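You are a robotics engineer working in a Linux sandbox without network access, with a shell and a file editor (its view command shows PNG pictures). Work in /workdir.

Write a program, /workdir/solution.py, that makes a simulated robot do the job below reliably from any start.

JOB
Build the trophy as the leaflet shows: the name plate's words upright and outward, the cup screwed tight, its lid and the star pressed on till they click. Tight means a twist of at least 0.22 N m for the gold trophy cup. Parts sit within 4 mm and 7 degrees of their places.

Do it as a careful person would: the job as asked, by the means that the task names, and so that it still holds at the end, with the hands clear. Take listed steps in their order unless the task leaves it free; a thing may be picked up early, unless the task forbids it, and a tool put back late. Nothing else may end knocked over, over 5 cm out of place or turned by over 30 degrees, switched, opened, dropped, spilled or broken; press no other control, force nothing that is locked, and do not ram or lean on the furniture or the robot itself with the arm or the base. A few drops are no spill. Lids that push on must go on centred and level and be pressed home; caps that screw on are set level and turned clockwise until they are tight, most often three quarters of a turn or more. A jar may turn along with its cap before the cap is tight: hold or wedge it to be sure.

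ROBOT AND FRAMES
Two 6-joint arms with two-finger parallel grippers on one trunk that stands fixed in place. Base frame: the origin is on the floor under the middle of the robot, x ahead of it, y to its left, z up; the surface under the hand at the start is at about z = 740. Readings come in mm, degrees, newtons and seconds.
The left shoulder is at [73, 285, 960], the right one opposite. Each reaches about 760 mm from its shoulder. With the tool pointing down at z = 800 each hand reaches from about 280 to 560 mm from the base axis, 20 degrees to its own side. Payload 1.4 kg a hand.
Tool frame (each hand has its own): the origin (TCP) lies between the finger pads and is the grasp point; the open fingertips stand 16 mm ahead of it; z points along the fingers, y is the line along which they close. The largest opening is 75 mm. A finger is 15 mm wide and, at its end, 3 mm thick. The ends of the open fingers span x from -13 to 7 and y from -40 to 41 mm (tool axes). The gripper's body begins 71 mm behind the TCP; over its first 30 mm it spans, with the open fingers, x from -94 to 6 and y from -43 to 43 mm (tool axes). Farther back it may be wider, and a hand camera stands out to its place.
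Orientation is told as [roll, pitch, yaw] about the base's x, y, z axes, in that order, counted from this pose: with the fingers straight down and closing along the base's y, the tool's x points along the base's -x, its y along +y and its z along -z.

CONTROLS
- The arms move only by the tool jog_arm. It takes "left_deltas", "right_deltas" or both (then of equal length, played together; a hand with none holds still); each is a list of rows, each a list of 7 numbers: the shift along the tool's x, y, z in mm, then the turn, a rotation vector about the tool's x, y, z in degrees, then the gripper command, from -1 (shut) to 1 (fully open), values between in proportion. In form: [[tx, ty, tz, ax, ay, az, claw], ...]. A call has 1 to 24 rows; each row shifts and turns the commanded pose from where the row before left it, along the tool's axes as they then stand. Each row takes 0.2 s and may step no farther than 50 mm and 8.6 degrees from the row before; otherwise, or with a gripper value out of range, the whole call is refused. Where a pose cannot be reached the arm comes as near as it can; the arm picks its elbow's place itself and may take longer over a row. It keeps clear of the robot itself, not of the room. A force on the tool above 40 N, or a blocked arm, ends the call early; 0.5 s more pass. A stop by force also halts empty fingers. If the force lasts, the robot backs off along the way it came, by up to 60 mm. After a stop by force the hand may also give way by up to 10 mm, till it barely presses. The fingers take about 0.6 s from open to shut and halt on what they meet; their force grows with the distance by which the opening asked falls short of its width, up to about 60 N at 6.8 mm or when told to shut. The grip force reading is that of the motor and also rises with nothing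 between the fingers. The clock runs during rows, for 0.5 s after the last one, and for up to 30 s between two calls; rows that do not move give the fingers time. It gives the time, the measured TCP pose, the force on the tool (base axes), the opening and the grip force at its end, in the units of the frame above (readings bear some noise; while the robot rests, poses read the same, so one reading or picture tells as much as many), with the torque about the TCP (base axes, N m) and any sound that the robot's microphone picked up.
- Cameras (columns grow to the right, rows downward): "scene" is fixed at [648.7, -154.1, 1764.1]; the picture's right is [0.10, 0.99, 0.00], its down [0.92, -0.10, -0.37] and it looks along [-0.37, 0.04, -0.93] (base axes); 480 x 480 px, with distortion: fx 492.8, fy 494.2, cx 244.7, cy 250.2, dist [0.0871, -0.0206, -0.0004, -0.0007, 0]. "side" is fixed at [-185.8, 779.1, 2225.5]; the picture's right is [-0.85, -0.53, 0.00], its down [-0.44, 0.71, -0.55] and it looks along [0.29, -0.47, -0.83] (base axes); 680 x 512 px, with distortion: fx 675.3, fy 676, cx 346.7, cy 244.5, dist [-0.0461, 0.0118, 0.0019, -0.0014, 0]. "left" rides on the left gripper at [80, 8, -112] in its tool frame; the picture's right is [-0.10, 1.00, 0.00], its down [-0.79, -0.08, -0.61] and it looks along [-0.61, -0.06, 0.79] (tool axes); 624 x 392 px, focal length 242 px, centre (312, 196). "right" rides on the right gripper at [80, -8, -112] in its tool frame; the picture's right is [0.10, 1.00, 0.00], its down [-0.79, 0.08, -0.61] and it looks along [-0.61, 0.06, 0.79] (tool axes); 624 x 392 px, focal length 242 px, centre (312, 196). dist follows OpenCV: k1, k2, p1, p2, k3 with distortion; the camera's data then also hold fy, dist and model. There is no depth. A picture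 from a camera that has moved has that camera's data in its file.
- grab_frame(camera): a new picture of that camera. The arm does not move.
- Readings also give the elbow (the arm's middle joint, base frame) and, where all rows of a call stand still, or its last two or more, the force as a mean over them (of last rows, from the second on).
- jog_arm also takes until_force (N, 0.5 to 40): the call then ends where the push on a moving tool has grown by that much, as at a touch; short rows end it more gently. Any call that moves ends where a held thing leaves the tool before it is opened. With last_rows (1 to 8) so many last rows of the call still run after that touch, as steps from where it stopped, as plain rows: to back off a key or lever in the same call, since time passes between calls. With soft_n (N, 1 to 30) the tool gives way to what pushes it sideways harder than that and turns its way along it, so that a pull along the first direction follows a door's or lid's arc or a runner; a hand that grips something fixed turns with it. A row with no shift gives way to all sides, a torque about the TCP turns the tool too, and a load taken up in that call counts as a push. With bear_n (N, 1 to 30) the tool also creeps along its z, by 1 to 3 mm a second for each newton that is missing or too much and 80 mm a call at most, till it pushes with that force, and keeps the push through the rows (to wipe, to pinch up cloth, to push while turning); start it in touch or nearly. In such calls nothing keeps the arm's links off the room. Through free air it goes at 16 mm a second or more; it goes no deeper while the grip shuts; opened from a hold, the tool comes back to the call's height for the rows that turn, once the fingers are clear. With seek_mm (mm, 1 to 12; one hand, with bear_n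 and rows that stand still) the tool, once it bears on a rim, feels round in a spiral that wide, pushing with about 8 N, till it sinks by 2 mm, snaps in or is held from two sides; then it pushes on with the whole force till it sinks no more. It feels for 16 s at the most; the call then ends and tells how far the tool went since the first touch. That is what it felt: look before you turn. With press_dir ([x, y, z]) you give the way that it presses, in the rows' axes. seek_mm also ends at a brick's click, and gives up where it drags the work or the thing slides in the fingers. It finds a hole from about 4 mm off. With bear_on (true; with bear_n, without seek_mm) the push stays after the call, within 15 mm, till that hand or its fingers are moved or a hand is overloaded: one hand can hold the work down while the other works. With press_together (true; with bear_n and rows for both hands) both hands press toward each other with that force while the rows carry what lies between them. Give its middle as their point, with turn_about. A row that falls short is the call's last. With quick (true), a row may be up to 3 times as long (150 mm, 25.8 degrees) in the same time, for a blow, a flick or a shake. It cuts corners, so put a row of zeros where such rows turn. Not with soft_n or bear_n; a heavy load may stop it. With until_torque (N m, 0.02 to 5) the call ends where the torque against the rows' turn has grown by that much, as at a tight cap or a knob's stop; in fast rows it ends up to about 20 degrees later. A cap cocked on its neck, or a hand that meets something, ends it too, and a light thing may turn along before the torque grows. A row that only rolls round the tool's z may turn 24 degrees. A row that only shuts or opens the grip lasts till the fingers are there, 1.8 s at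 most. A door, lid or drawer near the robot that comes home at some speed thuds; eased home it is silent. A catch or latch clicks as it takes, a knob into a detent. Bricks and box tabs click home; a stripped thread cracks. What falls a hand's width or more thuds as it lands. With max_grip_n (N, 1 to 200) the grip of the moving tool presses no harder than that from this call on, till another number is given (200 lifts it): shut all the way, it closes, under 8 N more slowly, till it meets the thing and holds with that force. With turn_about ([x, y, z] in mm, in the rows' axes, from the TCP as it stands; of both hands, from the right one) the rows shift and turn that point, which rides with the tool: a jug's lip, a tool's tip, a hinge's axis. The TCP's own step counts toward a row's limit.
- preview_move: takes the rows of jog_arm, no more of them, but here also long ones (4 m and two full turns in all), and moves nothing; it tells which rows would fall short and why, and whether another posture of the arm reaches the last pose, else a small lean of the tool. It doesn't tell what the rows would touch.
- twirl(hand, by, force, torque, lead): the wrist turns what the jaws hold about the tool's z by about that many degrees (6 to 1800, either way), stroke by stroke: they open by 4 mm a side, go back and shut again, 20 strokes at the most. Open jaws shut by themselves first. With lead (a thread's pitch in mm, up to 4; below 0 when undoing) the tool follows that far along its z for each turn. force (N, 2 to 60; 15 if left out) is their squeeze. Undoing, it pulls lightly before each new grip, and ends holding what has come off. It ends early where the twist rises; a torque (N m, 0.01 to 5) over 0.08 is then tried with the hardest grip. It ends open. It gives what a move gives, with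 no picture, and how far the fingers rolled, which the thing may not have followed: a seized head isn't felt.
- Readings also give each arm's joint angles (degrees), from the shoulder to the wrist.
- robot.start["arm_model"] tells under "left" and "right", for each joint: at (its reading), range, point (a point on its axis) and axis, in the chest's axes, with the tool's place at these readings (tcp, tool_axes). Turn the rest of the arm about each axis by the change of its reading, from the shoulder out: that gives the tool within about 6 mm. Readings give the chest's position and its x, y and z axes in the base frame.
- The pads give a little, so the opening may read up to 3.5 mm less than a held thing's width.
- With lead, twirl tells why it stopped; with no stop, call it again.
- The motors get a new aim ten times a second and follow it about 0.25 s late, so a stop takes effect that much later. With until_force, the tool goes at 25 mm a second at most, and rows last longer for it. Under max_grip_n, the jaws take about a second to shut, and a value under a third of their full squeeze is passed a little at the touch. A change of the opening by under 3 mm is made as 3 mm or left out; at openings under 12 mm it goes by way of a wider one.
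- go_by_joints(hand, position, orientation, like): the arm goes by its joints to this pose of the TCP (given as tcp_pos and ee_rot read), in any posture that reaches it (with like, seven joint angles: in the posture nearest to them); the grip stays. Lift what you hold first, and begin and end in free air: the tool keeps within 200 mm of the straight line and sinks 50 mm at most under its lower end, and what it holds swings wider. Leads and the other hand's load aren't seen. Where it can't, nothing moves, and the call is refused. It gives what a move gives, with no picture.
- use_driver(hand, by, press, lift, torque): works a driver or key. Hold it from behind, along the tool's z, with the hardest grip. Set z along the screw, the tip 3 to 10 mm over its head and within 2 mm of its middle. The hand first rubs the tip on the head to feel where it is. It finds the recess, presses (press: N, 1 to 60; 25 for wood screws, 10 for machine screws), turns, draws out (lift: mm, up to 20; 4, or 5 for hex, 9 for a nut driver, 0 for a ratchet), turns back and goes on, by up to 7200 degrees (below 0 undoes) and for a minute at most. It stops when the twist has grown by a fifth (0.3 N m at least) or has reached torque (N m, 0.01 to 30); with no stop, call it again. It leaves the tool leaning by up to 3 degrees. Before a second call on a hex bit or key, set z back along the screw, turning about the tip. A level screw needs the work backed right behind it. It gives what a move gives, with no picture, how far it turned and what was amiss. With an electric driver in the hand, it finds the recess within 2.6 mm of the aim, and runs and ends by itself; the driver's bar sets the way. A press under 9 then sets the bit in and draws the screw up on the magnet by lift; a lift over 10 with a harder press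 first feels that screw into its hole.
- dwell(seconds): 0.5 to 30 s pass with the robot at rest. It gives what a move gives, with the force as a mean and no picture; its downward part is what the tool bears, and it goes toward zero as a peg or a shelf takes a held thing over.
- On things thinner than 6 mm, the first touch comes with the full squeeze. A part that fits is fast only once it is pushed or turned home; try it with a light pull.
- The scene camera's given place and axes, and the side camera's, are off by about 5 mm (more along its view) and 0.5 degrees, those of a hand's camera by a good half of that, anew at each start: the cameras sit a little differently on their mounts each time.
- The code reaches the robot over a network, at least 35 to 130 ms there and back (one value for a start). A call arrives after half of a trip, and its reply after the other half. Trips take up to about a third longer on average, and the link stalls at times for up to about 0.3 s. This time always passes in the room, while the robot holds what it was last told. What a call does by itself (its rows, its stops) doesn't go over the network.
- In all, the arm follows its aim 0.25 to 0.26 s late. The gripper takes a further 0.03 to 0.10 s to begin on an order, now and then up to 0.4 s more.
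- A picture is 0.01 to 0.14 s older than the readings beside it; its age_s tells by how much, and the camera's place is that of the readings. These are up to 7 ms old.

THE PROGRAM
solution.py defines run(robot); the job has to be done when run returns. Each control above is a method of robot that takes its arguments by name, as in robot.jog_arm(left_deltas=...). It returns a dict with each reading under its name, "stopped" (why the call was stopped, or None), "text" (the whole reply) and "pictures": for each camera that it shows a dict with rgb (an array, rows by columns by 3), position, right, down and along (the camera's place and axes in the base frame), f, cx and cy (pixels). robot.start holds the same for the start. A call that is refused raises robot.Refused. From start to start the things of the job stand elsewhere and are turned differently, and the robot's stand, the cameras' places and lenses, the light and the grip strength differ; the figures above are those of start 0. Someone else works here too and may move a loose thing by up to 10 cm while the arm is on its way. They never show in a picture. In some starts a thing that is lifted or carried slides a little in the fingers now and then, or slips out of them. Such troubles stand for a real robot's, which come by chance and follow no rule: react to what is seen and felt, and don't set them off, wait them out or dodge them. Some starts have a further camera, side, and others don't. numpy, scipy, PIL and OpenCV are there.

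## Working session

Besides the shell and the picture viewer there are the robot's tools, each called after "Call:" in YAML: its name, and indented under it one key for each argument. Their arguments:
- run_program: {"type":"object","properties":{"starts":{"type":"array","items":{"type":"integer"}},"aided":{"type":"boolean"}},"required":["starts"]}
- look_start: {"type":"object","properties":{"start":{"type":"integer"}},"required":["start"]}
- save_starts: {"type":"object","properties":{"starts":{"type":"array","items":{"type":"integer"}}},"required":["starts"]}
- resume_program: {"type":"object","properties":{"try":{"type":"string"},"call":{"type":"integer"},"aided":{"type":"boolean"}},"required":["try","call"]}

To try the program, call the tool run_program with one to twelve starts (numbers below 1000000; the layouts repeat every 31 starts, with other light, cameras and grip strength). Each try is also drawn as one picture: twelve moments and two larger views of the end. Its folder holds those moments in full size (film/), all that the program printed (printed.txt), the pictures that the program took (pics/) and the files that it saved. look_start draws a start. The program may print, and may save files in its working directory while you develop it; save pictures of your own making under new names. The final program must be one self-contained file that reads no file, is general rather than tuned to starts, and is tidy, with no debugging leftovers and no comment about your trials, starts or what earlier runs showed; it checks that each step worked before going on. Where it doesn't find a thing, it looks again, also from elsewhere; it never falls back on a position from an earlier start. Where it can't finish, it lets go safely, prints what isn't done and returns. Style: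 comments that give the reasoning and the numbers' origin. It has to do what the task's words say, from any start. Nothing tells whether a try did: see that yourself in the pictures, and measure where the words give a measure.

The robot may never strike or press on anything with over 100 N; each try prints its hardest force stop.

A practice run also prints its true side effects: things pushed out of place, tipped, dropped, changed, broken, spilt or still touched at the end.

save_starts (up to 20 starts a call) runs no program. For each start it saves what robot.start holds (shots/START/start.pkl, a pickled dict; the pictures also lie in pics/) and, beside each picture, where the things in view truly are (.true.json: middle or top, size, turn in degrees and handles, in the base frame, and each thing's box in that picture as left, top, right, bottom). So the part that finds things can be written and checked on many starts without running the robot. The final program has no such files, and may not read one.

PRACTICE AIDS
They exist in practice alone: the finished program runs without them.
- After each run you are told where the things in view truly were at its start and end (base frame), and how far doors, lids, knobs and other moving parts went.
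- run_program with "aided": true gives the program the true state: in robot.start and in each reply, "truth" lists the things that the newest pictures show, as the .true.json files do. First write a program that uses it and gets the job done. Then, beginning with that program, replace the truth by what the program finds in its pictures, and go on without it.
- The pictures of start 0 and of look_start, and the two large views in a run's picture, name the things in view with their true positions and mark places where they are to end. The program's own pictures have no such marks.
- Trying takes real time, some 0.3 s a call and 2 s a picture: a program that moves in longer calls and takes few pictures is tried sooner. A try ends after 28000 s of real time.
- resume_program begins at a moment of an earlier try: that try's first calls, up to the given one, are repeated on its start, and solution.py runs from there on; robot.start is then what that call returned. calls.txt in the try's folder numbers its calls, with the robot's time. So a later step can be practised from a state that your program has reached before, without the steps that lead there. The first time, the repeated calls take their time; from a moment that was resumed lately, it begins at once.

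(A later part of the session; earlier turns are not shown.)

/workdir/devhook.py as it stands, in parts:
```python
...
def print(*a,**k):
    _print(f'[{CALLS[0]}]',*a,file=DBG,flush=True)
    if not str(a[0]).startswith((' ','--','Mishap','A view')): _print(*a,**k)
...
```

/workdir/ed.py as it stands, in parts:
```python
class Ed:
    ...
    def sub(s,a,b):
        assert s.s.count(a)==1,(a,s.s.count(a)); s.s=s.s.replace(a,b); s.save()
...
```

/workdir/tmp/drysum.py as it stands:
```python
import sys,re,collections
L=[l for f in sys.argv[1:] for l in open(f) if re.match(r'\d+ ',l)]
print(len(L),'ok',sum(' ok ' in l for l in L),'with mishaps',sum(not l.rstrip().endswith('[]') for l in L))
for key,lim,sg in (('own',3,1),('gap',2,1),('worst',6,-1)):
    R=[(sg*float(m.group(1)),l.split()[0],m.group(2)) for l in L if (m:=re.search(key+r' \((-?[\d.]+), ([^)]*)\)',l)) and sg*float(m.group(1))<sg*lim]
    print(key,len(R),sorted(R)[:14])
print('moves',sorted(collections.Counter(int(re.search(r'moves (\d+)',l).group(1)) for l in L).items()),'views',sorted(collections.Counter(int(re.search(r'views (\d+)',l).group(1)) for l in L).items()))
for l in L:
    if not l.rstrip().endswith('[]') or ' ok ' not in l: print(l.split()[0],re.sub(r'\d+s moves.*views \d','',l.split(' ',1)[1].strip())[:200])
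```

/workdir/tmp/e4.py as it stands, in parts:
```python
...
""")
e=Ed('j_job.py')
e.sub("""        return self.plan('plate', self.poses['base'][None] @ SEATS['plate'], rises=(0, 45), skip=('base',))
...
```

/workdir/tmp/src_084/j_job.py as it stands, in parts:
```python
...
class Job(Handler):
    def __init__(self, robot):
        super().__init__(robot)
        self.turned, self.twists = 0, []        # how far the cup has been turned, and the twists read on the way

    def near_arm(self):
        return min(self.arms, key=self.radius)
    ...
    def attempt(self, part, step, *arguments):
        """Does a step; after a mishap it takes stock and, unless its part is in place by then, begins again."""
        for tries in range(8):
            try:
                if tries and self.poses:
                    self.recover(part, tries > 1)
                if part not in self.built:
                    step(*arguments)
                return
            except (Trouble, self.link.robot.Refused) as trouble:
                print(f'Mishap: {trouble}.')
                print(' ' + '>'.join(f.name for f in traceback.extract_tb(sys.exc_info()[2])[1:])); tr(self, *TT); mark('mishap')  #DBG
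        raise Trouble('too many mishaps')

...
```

```bash
cd /workdir; cat src/h_bench.py
```

```text
# ---------------------------------------------------------------------------------------------
# The bench: what is known of the things on it, and how to look at them.
# ---------------------------------------------------------------------------------------------

# Each part's pose in the finished trophy, from the leaflet and the parts' heights.
SEATS = {'plate': shift(0, -46.6, 5), 'drum': shift(0, 0, 30), 'dish': shift(0, 0, 48), 'column': shift(0, 0, 52),
         'top': shift(0, 0, 116), 'stem': shift(0, 0, 132), 'cup': shift(0, 0, 160), 'lid': shift(0, 0, 212),
         'star': shift(0, 0, 234)}

# Viewpoints for measuring an arm: bearing from the line to the parts, radius, height, tilt, swing, roll.
# They stay above the rod (z = 909) and bring every joint into play.
SURVEY = [(0, 250, 1000, 0, 0, 0), (22, 360, 965, 5, 0, -10), (28, 300, 970, 0, 0, -60), (15, 340, 980, 15, -30, -25),
          (0, 420, 965, 22, 0, 0), (-15, 340, 980, 15, 30, 25), (-25, 330, 970, 0, 0, 60), (-20, 370, 965, 5, 0, 10),
          (-8, 400, 965, 12, -15, 80), (8, 400, 965, 12, 15, -80), (0, 330, 1060, 20, 0, 0)]
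# Viewpoints for finding things again: a few first, then more.
OVERVIEWS = [[(0, 300, 980, 5, 0, 0), (20, 380, 965, 15, 0, 0), (-20, 380, 965, 15, 0, 0)],
             [(45, 280, 980, 0, 0, 0), (25, 300, 970, 0, 0, -70), (0, 200, 1000, -10, 0, 0), (-25, 300, 970, 0, 0, 70),
              (-45, 280, 980, 0, 0, 0), (0, 460, 965, 30, 0, 0)]]


class Bench:
    def __init__(self, robot):
        self.link = Link(robot)
        self.arms = [Arm(self.link, 'left'), Arm(self.link, 'right')]
        self.arms[0].other, self.arms[1].other = self.arms[::-1]
        self.room = Room()
        self.lost_at = 400 * X                  # where a thing last left the fingers unbidden
        self.poses, self.built = {}, {}         # poses of the loose things, and of the parts on the base in its frame
        self.clicked = set()                    # the parts that were heard to click home
        self.misses = []                        # the tool's poses at grips that have failed

    def model(self, name):
        if name == 'base':
            return sum((MODELS[part].moved(seat) for part, seat in self.built.items()), MODELS['base'])
        return MODELS[name]

    def top(self, name):
        return carry(self.poses[name], self.model(name).points)[:, 2].max()

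    def lies(self, name):
        return name in self.poses and self.poses[name][2, 2] < 0.9

    def raised(self, name):
        """Whether a thing is off the table: the plate in its slot, or a part that has fallen onto another thing."""
        return name in self.poses and carry(self.poses[name], MODELS[name].points)[:, 2].min() > TABLE + 3

    def neighbours(self, point, but):
        """The things that may hide something near that point."""
        return sum((self.model(name).moved(T) for name, T in self.poses.items()
                    if name not in but and norm(place(T) - point) < 170), Model())

    def note(self, name, pose):
        """Records where a thing now stands (None: nowhere), for finding it and for keeping clear of it."""
        posts = self.room.posts
        for key in (name, 'rod') if name == 'base' else (name,):
            self.poses.pop(key, None)
            posts.pop(key, None)
        if pose is None:
            return
        self.poses[name] = pose
        if name == 'base':
            stack = max([0] + [seat[2, 3] + MODELS[part].points[:, 2].max() for part, seat in self.built.items()])
            posts[name] = [(*carry(pose, [x, y, 0])[:2], 34, TABLE + 41) for x in (-22, 22) for y in (-25, 22)]
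            posts['rod'] = [(*pose[:2, 3], 10, TABLE + ROD_TIP), (*pose[:2, 3], 29, TABLE + stack)]
        elif name in ('stand', 'plate') and not self.lies(name):
            length, radius = (58, 24) if name == 'stand' else (24, 10)
            posts[name] = [(*carry(pose, MODELS[name].middle + x * X)[:2], radius, self.top(name))
                           for x in np.linspace(-length, length, 5)]
        else:
            middle = carry(pose, MODELS[name].middle)[:2]
            radius = norm(carry(pose, MODELS[name].points)[:, :2] - middle, axis=1).max()
            posts[name] = [(*middle, radius, self.top(name))]

    def load(self, arm):
        """Some points on the held thing, in the tool frame."""
        if arm.held:
            points = self.model(arm.held).points
            return carry(arm.hold, points[::len(points) // 60 + 1])

    def travel(self, arm, goal):
        q = arm.rig.joints(goal)
        if leeway(q) < 0:
            raise Trouble(f'the {arm.name} arm cannot reach that far')
        arm.swing(self.room.route(arm, q, self.load(arm)), 22 if arm.held else 36)

    def park(self, arm):
        """Takes an arm high and to its own side, out of the other's way."""
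        home = facing(arm.side, polar(arm.side, 22 * arm.side, 270, 1070), 25)
        if norm(place(arm.pose) - place(home)) > 25:
            self.travel(arm, home)

    def visit(self, arm, goal):
        """Goes to a viewpoint and yields its picture, unless there is no way."""
        try:
            self.travel(arm, goal)
        except Trouble as trouble:
            print(f'A viewpoint is left out: {trouble}.')
        else:
            yield self.observe(arm)

    def tour(self, arm, target, viewpoints):
        """Pictures of the table round the target from the viewpoints, raised where they aren't free."""
        for bearing, radius, z, tilt, swing, roll in viewpoints:
            for higher in range(0, 150, 25):
                point = polar(arm.side, heading(target - shoulder(arm.side)) + bearing, radius - higher / 2, z + higher)
                goal = facing(arm.side, point, tilt + higher / 10) @ turn(X, -swing) @ turn(Z, -roll)
                q = arm.rig.joints(goal)
                if leeway(q) > 2 and self.room.clearance(arm, q, arm.opening, self.load(arm)) > 20:
                    yield from self.visit(arm, goal)
                    break

    def circle_round(self, arm, point):
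        """Pictures of a point from up to four sides, past what stands over it."""
        eyes = np.vstack([circle(radius, z, 24) for radius in (140, 190) for z in (260, 310)])
        wrists = (turn(Y, -np.array([0, 15, 30]))[:, None] @ DOWN @ turn(Z, np.arange(-90, 91, 30))).reshape(-1, 4, 4)
        toward = heading(point - shoulder(arm.side))
        tools = shift(point) @ turn(Z, toward) @ shift(eyes)[:, None] @ wrists @ shift(-place(arm.rig.mount))
        x, y, z = np.moveaxis(place(inverse(tools @ arm.rig.mount) @ shift(point)), -1, 0)
        q = arm.rig.joints(tools)
        # The fingers cover the lower half of the picture.
        able = (abs(x / z) < 0.8) & (abs(y / z + 0.28) < 0.2) & (leeway(q) > 3)
        able &= self.room.clearance(arm, q, arm.opening, self.load(arm)) > 25
        for bearing in (90, 180, 270, 0):
            off = abs(wrap(heading(eyes.T) - bearing))[:, None]
            cost = np.where(able & (off < 45), off / 30 + abs(q[..., 5]) / 60 + abs(x / z) + z / 100, np.inf)
            if cost.min() < np.inf:
                yield from self.visit(arm, tools[np.unravel_index(cost.argmin(), cost.shape)])

    def survey(self):
        """Finds the kit, and measures both arms against it."""
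        for arm in self.arms:
            arm.resync()
            arm.open(75)
        # Until the things are known, nothing may sweep lower than the rod's tip.
        self.room.posts['unknown'] = [(450, 0, 600, TABLE + ROD_TIP)]
        for arm in self.arms:
            self.park(arm)
        scene = View(self.link.robot.grab_frame(camera='scene')['pictures']['scene'])
        marks = scene.on_level(small_blobs(scene), TABLE + 12)
        marks = marks[(marks[:, 0] > 180) & (norm(marks[:, :2], axis=1) < 850)]
        if len(marks) < 3:
            raise Trouble('the parts are not in view')
        surveys = {}
        for arm in self.arms:
            views = surveys[arm.rig] = list(self.tour(arm, np.median(marks, 0), SURVEY))
            self.park(arm)
            arm.table_hue = np.median([view.table_hue for view in views], 0)
            arm.rig.measure_mount(views[::2])
            for view in views:
                arm.covered(view)
            align_roughly(arm.rig, views, marks)
        views = [view.posed(rig.camera(view.reading)) for rig in surveys for view in surveys[rig]]
        poses = identify({name: sum((sightings(view, name, MODELS[name]) for view in views), []) for name in KIT})
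        calibrate(surveys, poses)
        del self.room.posts['unknown']
        self.enter(poses)
        self.room.chart([scene] + [view.posed(rig.camera(view.reading)) for rig in surveys for view in surveys[rig]])
        if len(poses) < len(KIT):
            self.take_stock()

    def enter(self, poses):
        for name, pose in poses.items():
            if name == 'rack':
                self.note('plate', pose @ PLATE_IN_STAND)
            self.note('stand' if name == 'rack' else name, pose)

    def lookouts(self, doubtful):
        """Tours that may show the things in the list, which shrinks meanwhile: (arm, target, viewpoints)."""
        for viewpoints, rank in ((OVERVIEWS[0], 0), (OVERVIEWS[0], 1), (OVERVIEWS[1], 0), (OVERVIEWS[1], 1)):
            done = []
            for name in list(doubtful):
                target = place(self.poses[name]) if name in self.poses else self.lost_at
                arm = sorted(self.arms, key=lambda arm: norm(target - shoulder(arm.side)) + 400 * bool(arm.held))[rank]
                bearing = heading(target - shoulder(arm.side))
                covered = any(other is arm and abs(bearing - earlier) < 25 for other, earlier in done)
                if name in doubtful and not covered:
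                    done.append((arm, bearing))
                    yield arm, target, viewpoints

    def take_stock(self):
        """Looks round, from more and more places, till every loose thing is accounted for."""
        settled = [*self.built, *(arm.held for arm in self.arms)]
        doubtful = [name for name in ('base', *SEATS, 'stand') if name not in settled]
        seen, views = {}, []
        # A thing that has been moved may be anywhere within 100 mm of where it was.
        self.room.posts['unknown'] = [(x, y, radius + 100, top) for name in (*doubtful, 'rod')
                                      for x, y, radius, top in self.room.posts.get(name, ())]
        try:
            for arm, target, viewpoints in self.lookouts(doubtful):
                self.park(arm.other)
                for view in self.tour(arm, target, viewpoints):
                    views.append(view)
                    doubtful[:] = [name for name in doubtful if not self.confirm(view, name)]
                    if not doubtful:
                        return
                racked = {'stand', 'plate'} <= set(doubtful) and ('plate' in self.poses) == ('stand' in self.poses)
                racked &= not self.lies('plate')
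                sought = [name for name in doubtful if not (racked and name in ('stand', 'plate'))] + ['rack'] * racked
                found = self.search(views, sought, [name for name in self.poses if name not in doubtful], seen)
                print('    stock', doubtful, {n: place(self.poses.get(n, np.eye(4))) for n in found})  #DBG
                found += ['stand', 'plate'] * ('rack' in found)
                doubtful[:] = [name for name in doubtful if name not in found]
        finally:
            del self.room.posts['unknown']
        if set(doubtful) - {'stand'}:
            self.misses.clear()
            raise Trouble(f'not to be found: {", ".join(doubtful)}')

    def search(self, views, sought, sure, seen):
        """Notes the sought things that the pictures show besides the sure ones, and returns their names.

        seen keeps each thing's sightings in each picture from one search to the next.
        """
        for view, name in itertools.product(views, sure):
            covered = view.paint(self.model(name).moved(self.poses[name]), np.zeros_like(view.labels)) > 0
            # A part may have come down on the stand, so there only the wood is left out of account.
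            view.labels[covered & ((view.labels == GOLD) | (name != 'stand'))] = UNSEEN
        for name, view in itertools.product(sought, views):
            if (name, view) not in seen:
                # What seems to lie well off the table is a picture in the leaflet.
                seen[name, view] = [(score, T) for score, T in sightings(view, name, self.model(name), fallen=True)
                                    if self.room.lookup(self.room.table, carry(T, MODELS[name].middle)) > -25]
        found = identify({name: sum((seen[name, view] for view in views), []) for name in sought},
                         [carry(self.poses[name], MODELS[name].middle)[:2] for name in sure if name != 'stand'])
        self.enter(found)
        for name in set(found) & set(SEATS):
            self.note(name, self.true_rest(views, name))
        return list(found)

    def true_rest(self, views, name):
        """A part that was found close to another thing may lie on it or lean on it, or be back in its slot."""
        model, flat = MODELS[name], self.poses[name]
        if self.room.gap(carry(flat, model.points), (name, 'unknown')).min() > 10:
            return flat
        others = self.neighbours(place(flat), (name,))

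        def borne_out(T):
            fits = [view.fit(model, T, (3, 3, 1.5, 0.15, 0.15, 3), 6, others) for view in views]
            return sum(merit(view, model, fit) ** 2 for view, fit in zip(views, fits))

        free, poses = fit_together(views, model, flat, others), [flat]
        if carry(free, model.middle)[2] > carry(flat, model.middle)[2] + 4:
            poses.append(free)
        if name == 'plate' and 'stand' in self.poses:
            poses.append(self.poses['stand'] @ PLATE_IN_STAND)
        print('    rests', [(carry(T, model.middle), round(angle(T[2, :3], flat[2, :3])), round(borne_out(T), 2)) for T in poses])  #DBG
        # The rest on the table is the likeliest, unless it would reach well in under another thing.
        buried = others.hides(carry(flat, 0.75 * model.points + 0.25 * model.middle), place(flat) + 1e4 * Z).any()
        pose = max(poses, key=lambda T: borne_out(T) * (1 if T is not flat else 0.7 if buried else 1.2))
        if name == 'plate' and pose[2, 2] < 0.9:
            # Either long edge may count as the upper one, by whose ends it is taken: the freer one does.
            pose = max(pose, pose @ about(model.middle, turn(Y, 180)),
                       key=lambda T: self.room.gap(carry(T, [[-38, 0, 33], [38, 0, 33]]), (name, 'unknown')).min())
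        return pose

    def confirm(self, view, name):
        """Whether a picture shows a thing where it was noted or, if it is astray, on its seat in the trophy."""
        if name in self.poses:
            return self.sight(view, name) is not None
        due = next(part for part in SEATS if part not in self.built)
        if name != due or 'base' not in self.poses or not self.seated(view, name, self.seat(name)):
            return False
        pose = self.poses['base'] @ self.seat(name)
        if name in self.clicked or name not in ('lid', 'star'):
            self.build(name, self.seat(name))
        # These two have to be taken again to be pressed home. If the fingers met nothing there, the picture errs.
        elif all(norm(place(miss) - place(pose)) > 45 for miss in self.misses):
            self.note(name, pose)
        return name in self.built or name in self.poses

    @staticmethod
    def seat(name):
        """Where a part comes to rest when it is put on; the cup then stands on its thread."""
        return shift(THREAD * (name == 'cup') * Z) @ SEATS[name]

    def build(self, name, seat):
        self.built[name] = seat
        self.note(name, None)
        self.note('base', self.poses['base'])

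    def seated(self, view, name, seat):
        """Whether a picture shows the part on that seat, within the 4 mm that are allowed."""
        model, whole = MODELS[name], copy.copy(view)
        whole.cover = view.cover + model.moved(self.poses['base'] @ seat)
        base = self.sight(whole, 'base')
        base = self.poses['base'] if base is None else base
        trophy = self.model('base')
        fit = view.fit(model, base @ seat, (0.7, 0.7, 4, 0.5, 0.5, 0.5), 6, trophy.moved(base))
        # Edges that the trophy has without the part prove nothing: the lid's rim looks like the cup's.
        anyway = [carry(T, view.contour(trophy, T, view.cover)[:, :3]) for T in (base, self.by_head(view, base, 0))]
        support = fit.support_apart(view.pixels(np.vstack(anyway)), 3)
        print('    seated', name, round(fit.support, 2), round(support, 2), round(merit(view, model, fit), 2), place(inverse(base @ seat) @ fit.pose))  #DBG
        height = place(inverse(base @ seat) @ fit.pose)[2]
        # A part that was heard to click needs less proof.
        return support > (0.35 if name in self.clicked else 0.5) and merit(view, model, fit) > 0.2 and -3 < height < 5

    def observe(self, arm):
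        """Takes a picture, and measures in it how the held thing sits in the fingers."""
        view = arm.look()
        if arm.held:
            fit = self.fit_held(arm, view.posed(arm.rig.mount))
            print('    hold', arm.held, round(fit.support, 2), place(fit.pose) - place(arm.hold), rotvec(fit.pose @ inverse(arm.hold)), arm.opening)  #DBG
            if fit.support > (0.25 if arm.held == 'base' else 0.4):
                arm.hold = fit.pose
            else:
                arm.unsure = True
            held = self.model(arm.held).moved(view.pose @ inverse(arm.rig.mount) @ arm.hold)
            view.cover += held
            view.paint(held, view.labels, colour=UNSEEN)
        return view

    def fit_held(self, arm, view):
        """The jaws centre a thing, but it may slide down the pads and swivel between them."""
        model, pads = self.model(arm.held), arm.grip.pads
        turns = {'base': (0.2, 0.4, 0.2), 'plate': (0.2, 0.4, 0.2), 'star': (3, 2, 3)}.get(arm.held, (0.2, 2, 0.2))
        fit = view.fit(model, arm.hold, (2, 1.5, 1.5, *turns), 8, pivot=pads)
        if arm.held == 'base' or fit.support > 0.6:
            return fit
        # An outline looks much the same at another tilt, so a sudden swivel is only believed if all else fails.
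        swivels = (0,) if fit.support > 0.45 and arm.held != 'star' else (0, 10, -10, 20, -20, 32, -32, 45, -45)
        down = -arm.pose[2, :3] * [1, 0, 1]
        spread = (2, 1.5, 1.5, turns[0], 5 if len(swivels) > 1 else turns[1], turns[2])
        guesses = [shift(slide * down) @ about(carry(arm.hold, pads), turn(Y, degrees)) @ arm.hold
                   for slide in (0, 8, 16, 24) for degrees in swivels]
        other = max((view.fit(model, guess, spread, 8, pivot=pads) for guess in guesses),
                    key=lambda other: merit(view, model, other) - norm(rotvec(other.pose @ inverse(arm.hold))) / 1000)
        change = other.pose @ inverse(fit.pose)
        print('    other', round(fit.support, 2), round(other.support, 2), rotvec(change), carry(other.pose, pads) - carry(fit.pose, pads))  #DBG
        moved = abs(rotvec(change)[1]) > 6 or norm(carry(other.pose, pads) - carry(fit.pose, pads)) > 4
        return other if moved and other.support > fit.support + 0.05 else fit

    def read_plate(self, arm):
        """1 if the held plate shows its words upright, -1 if upside down, 0 if it shows its blank back."""
        view = self.observe(arm).posed(arm.rig.mount)
        z, x = np.mgrid[3:35.1:0.5, -26:26.1:0.5]
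        pixels = view.pixels(carry(arm.hold, np.dstack([x, 0 * x - 1, z])))
        face = cv2.remap(view.rgb.mean(2) + 5, pixels.astype(np.float32), None, cv2.INTER_LINEAR)
        # Ink is what is darker than its surroundings. The words darken the face by 6 to 14 percent, and as
        # their capitals stand over the small letters, their centre lies about 3 mm above the plate's.
        ink = np.maximum(0.94 - face / cv2.morphologyEx(face, cv2.MORPH_CLOSE, np.ones((15, 15))), 0)
        print('    words', ink.mean(), np.average(z - 19, weights=ink + 1e-9))  #DBG
        return np.sign((ink * (z - z.mean())).sum()) if ink.mean() > 0.03 else 0

    def sight(self, view, name):
        """The pose that a picture gives a thing near its noted place, or None if it isn't there."""
        model, guess, company = self.model(name), self.poses[name], (name,)
        if name == 'plate' and not self.lies(name):
            model, company = MODELS['rack'].moved(inverse(PLATE_IN_STAND)), ('plate', 'stand')
        others = self.neighbours(place(guess), company)
        spin = 0.02 if name in ROUND and abs(guess[2, 2]) > 0.99 else 8
        for reach in (12, 30):
            fit = view.fit(model, guess, (10, 10, 1.5, 0.15, 0.15, spin), reach, others)
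            print('    sight', name, round(fit.support, 2), round(merit(view, model, fit), 2), place(fit.pose) - place(guess), rotvec(fit.pose @ inverse(guess)))  #DBG
            if merit(view, model, fit) > 0.5 and norm(place(fit.pose) - place(guess)) < 22:
                turned = turn(Z, rotvec(fit.pose @ inverse(guess))[2]) @ guess
                self.note(name, at([*fit.pose[:2, 3], guess[2, 3]], turned))
                return fit.pose
        return None

    def read_heading(self, arm):
        """Finds afresh which way the trophy faces. Only its foot tells: the rest looks alike from all sides."""
        foot = MODELS['base'] + MODELS['plate'].moved(SEATS['plate'])
        stack = Model(*self.model('base').pieces[len(foot.pieces):])
        headings, evidence, base = np.arange(0, 360, 0.5), [], self.poses['base']
        self.park(arm.other)
        for view in self.circle_round(arm, place(base)):
            found = view.best_fit(stack, base, (10, 10, 1.5, 0.15, 0.15, 0.02), (10, 25))
            print('    stack', round(found.support, 2), place(found.pose) - place(base))  #DBG
            if found.support > 0.5:
                base = at([*found.pose[:2, 3], TABLE], base)
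                fits = [view.fit(foot, found.pose @ turn(Z, a), (2, 2, 1.5, 0.15, 0.15, 8), 0, stack.moved(found.pose))
                        for a in range(0, 360, 10)]
                # By chance, marble and shadows bear out about 0.3 of the edges.
                votes = [max(fit.weights @ (fit.agreement - 0.3), 0) *
                         np.exp(-(wrap(headings - heading(fit.pose[:3, 0])) / 4) ** 2) for fit in fits]
                evidence.append(np.max(votes, 0))
                print('    foot', [(round(float(headings[k])), round(evidence[-1][k])) for k in range(720) if evidence[-1][k] > max(1, evidence[-1][k - 1], evidence[-1][(k + 1) % 720])])  #DBG
        if not evidence:
            raise Trouble('the base is not where it was')
        self.note('base', shift(place(base)) @ turn(Z, headings[np.sum(evidence, 0).argmax()]))
        print('  heading', wrap(heading(self.poses['base'][:3, 0]))); tr(self, 'base')  #DBG

    def locate(self, arm, name):
        """A thing's pose, from a fresh picture."""
        view = self.observe(arm)
        if arm.unsure:
            raise Trouble(f'the {arm.held} is not in the fingers as it should be')
        pose = self.sight(view, name)
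        if pose is None:
            raise Trouble(f'the {name} is not where it was')
        if 180 in TILTS.get(name, ()) and abs(pose[2, 2]) > 0.99:
            self.check_way_up(view, name)
        return self.by_head(view, pose, 0.55) if name == 'base' else pose

    def check_way_up(self, view, name):
        """From afar, a part that has fallen looks much alike either way up. Close by, the edges that differ tell."""
        model = MODELS[name]
        poses = self.poses[name], self.poses[name] @ about(model.middle, turn(Y, 180))
        noted, other = (view.best_fit(model, T, (10, 10, 1.5, 0.15, 0.15, 0.02), (12, 30)) for T in poses)
        print('    way up', name, round(noted.support_apart(other.pixels, 2), 2), round(other.support_apart(noted.pixels, 2), 2))  #DBG
        if other.support > 0.55 and other.support_apart(noted.pixels, 2) > noted.support_apart(other.pixels, 2) + 0.1:
            self.note(name, poses[1])
            raise Surprise(f'the {name} lies the other way up')

    def by_head(self, view, base, least):
        """The base's pose by the cup and lid on it, if their fit has at least that support.

        A camera that is a degree askew sees foot and rim 4 mm out of line, and the rim is what counts.
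        """
        if 'cup' not in self.built:
            return base
        head = sum((MODELS[part].moved(self.built[part]) for part in ('cup', 'lid') if part in self.built), Model())
        fit = view.best_fit(head, base, (3, 3, 1, 0.15, 0.15, 0.02), (0, 9))
        print('    head', round(fit.support, 2), place(fit.pose) - place(base))  #DBG
        return fit.pose if fit.support > least else base
```

```bash
cd /workdir; python - <<'E'
from ed import Ed
e=Ed('j_job.py')
e.sub("""        self.turned, self.twists = 0, []        # how far the cup has been turned, and the twists read on the way
""","""        self.turned, self.twists = 0, []        # how far the cup has been turned, and the twists read on the way
        self.mishaps = (Trouble, robot.Refused, np.linalg.LinAlgError)      # the last: a fit with no solution
""")
e.sub("""        for tries in range(8):
            try:""","""        for tries in range(12):
            try:""")
e.sub("""            except (Trouble, self.link.robot.Refused) as trouble:
                print(f'Mishap: {trouble}.')
                print(' '""","""            except self.mishaps as trouble:
                print(f'Mishap: {trouble}.')
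                print(' '""")
e.sub("""                except (Trouble, self.link.robot.Refused) as trouble:""","""                except self.mishaps as trouble:""")
E
cat ed.py; diff -r src tmp/src_084; grep -n "mishaps" src/*.py; grep -rh "Error" runs/*/printed.txt | sort | uniq -c | sort -rn | head
```

```text
class Ed:
    def __init__(s,f): s.f='/workdir/src/'+f if '/' not in f else f; s.s=open(s.f).read()
    def save(s): open(s.f,'w').write(s.s)
    def sub(s,a,b):
        assert s.s.count(a)==1,(a,s.s.count(a)); s.s=s.s.replace(a,b); s.save()
    def span(s,a,b,new):
        i=s.s.index(a); j=s.s.index(b,i) if b else len(s.s); s.s=s.s[:i]+new+s.s[j:]; s.save()
diff -r src/f_arm.py tmp/src_084/f_arm.py
56d55
<         """The joint angles that give the tool's pose as read; of an arm at full stretch, its own readings."""
58,59c57
<         q = solve_joints(self.side, shift(self.read('tcp_pos')) @ twist(rotation) @ DOWN)
<         return q if np.isfinite(q).all() else np.delete(self.read('joint angles'), 2)
---
>         return solve_joints(self.side, shift(self.read('tcp_pos')) @ twist(rotation) @ DOWN)
diff -r src/j_job.py tmp/src_084/j_job.py
15d14
<         self.mishaps = (Trouble, robot.Refused, np.linalg.LinAlgError)      # the last: a fit with no solution
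442c441
<         for tries in range(12):
---
>         for tries in range(8):
449c448
<             except self.mishaps as trouble:
---
>             except (Trouble, self.link.robot.Refused) as trouble:
474c473
<                 except self.mishaps as trouble:
---
>                 except (Trouble, self.link.robot.Refused) as trouble:
src/j_job.py:15:        self.mishaps = (Trouble, robot.Refused, np.linalg.LinAlgError)      # the last: a fit with no solution
src/j_job.py:449:            except self.mishaps as trouble:
src/j_job.py:452:        raise Trouble('too many mishaps')
src/j_job.py:474:                except self.mishaps as trouble:
      2 experiment>topple>fetch AttributeError("'NoneType' object has no attribute 'arm'")
      2 TypeError: unsupported operand type(s) for -: 'NoneType' and 'float'
      1 experiment>right_star AttributeError("'NoneType' object has no attribute 'cost'")
      1 experiment>move>fetch>close_on>fit>contour>edges>edges>segment ValueError('cannot convert float NaN to integer')
      1 experiment>attempt>rec KeyError('gone')
      1 AssertionError: (array([372.5, 271. , 907.5]), array([   5.2,    5.7,  116.7,   60.8,   88.8, -174.5]))
      1 AssertionError: (array([ 403.2,    4.3, 1004.5]), array([  21.2,   42.1,  128.7, -117.3,   37.1,   25.6]))
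```

```bash
cd /workdir; python - <<'E'
from ed import Ed
e=Ed('j_job.py')
e.sub("(Trouble, robot.Refused, np.linalg.LinAlgError)      # the last: a fit with no solution","(Trouble, robot.Refused, ValueError)     # the last comes from a fit that has no solution")
E
python build.py final; cp solution.py tmp/final_087.py; rm -rf tmp/src_087; cp -r src tmp/src_087
grep -n "DBG\|tr(self\|mark(\|traceback\|pickle\|open(" solution.py | grep -v "\.open(\|def open" | head; awk 'length>120' solution.py | wc -l; wc solution.py; sed -n 1,60p solution.py
export OMP_NUM_THREADS=1 OPENBLAS_NUM_THREADS=1; (timeout 560 python dry.py 0 31 > tmp/a.txt & timeout 560 python dry.py 31 62 > tmp/b.txt; wait); python tmp/drysum.py tmp/a.txt tmp/b.txt | tail -12
```

```text
879:        self.reply = getattr(self.robot, control)(**arguments)
0
  2549  17402 136309 solution.py
"""Builds the trophy with two soft arms and their hand cameras.

The arms read their poses some millimetres and degrees off, while the parts have about 1 mm of play. So:
1. Both arms look at the kit from several postures, which finds the parts and measures the arms' errors.
2. Each part is looked at again from close by before it is taken, and in the fingers afterwards.
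3. The last millimetres are felt out: the plate along the block, the other parts by light taps.
4. A picture checks each part on its seat; the twist tells that the cup is tight, and a click that
   lid and star are home. After any mishap the robot takes stock and begins that step anew.
"""

import copy
import itertools
from collections import namedtuple
from contextlib import suppress
from functools import cached_property

import cv2
import numpy as np
from scipy.optimize import linear_sum_assignment
from scipy.spatial.distance import cdist
from scipy.spatial.transform import Rotation

# ---------------------------------------------------------------------------------------------
# Geometry. Poses are 4 x 4 matrices; lengths are in mm, angles in degrees.
# ---------------------------------------------------------------------------------------------

TABLE = 740.0                                   # height of the work top, from the job sheet
X, Y, Z = np.eye(3)
DOWN = np.diag([-1.0, 1.0, -1.0, 1.0])          # the tool's axes at roll = pitch = yaw = 0
norm = np.linalg.norm


def shift(*offset):
    """A translation, given as three numbers or as a vector; an array of vectors gives an array of poses."""
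    offset = np.asarray(offset[0] if len(offset) == 1 else offset, float)
    T = np.tile(np.eye(4), (*offset.shape[:-1], 1, 1))
    T[..., :3, 3] = offset
    return T


def turn(axis, degrees):
    """A rotation about a unit axis; an array of angles gives an array of poses."""
    a = np.radians(degrees)[..., None, None]
    K = np.zeros((4, 4))
    K[:3, :3] = np.cross(np.eye(3), axis)
    return np.eye(4) + np.sin(a) * K + (1 - np.cos(a)) * (K @ K)


def twist(vector):
    """The rotation with this rotation vector."""
    T = np.eye(4)
    T[:3, :3] = Rotation.from_rotvec(vector, degrees=True).as_matrix()
    return T


def rotvec(T):
    return Rotation.from_matrix(T[..., :3, :3]).as_rotvec(degrees=True)


def inverse(T):
62 ok 62 with mishaps 0
own 1 [(0.0, '31', "'drum', 'lead<sinks'")]
gap 2 [(-16.0, '15', "'name', 'travel<fetch'"), (-16.0, '46', "'name', 'travel<fetch'")]
worst 0 []
moves [(1, 6), (2, 8), (3, 13), (4, 14), (5, 12), (6, 6), (7, 1), (8, 2)] views [(4, 62)]
```

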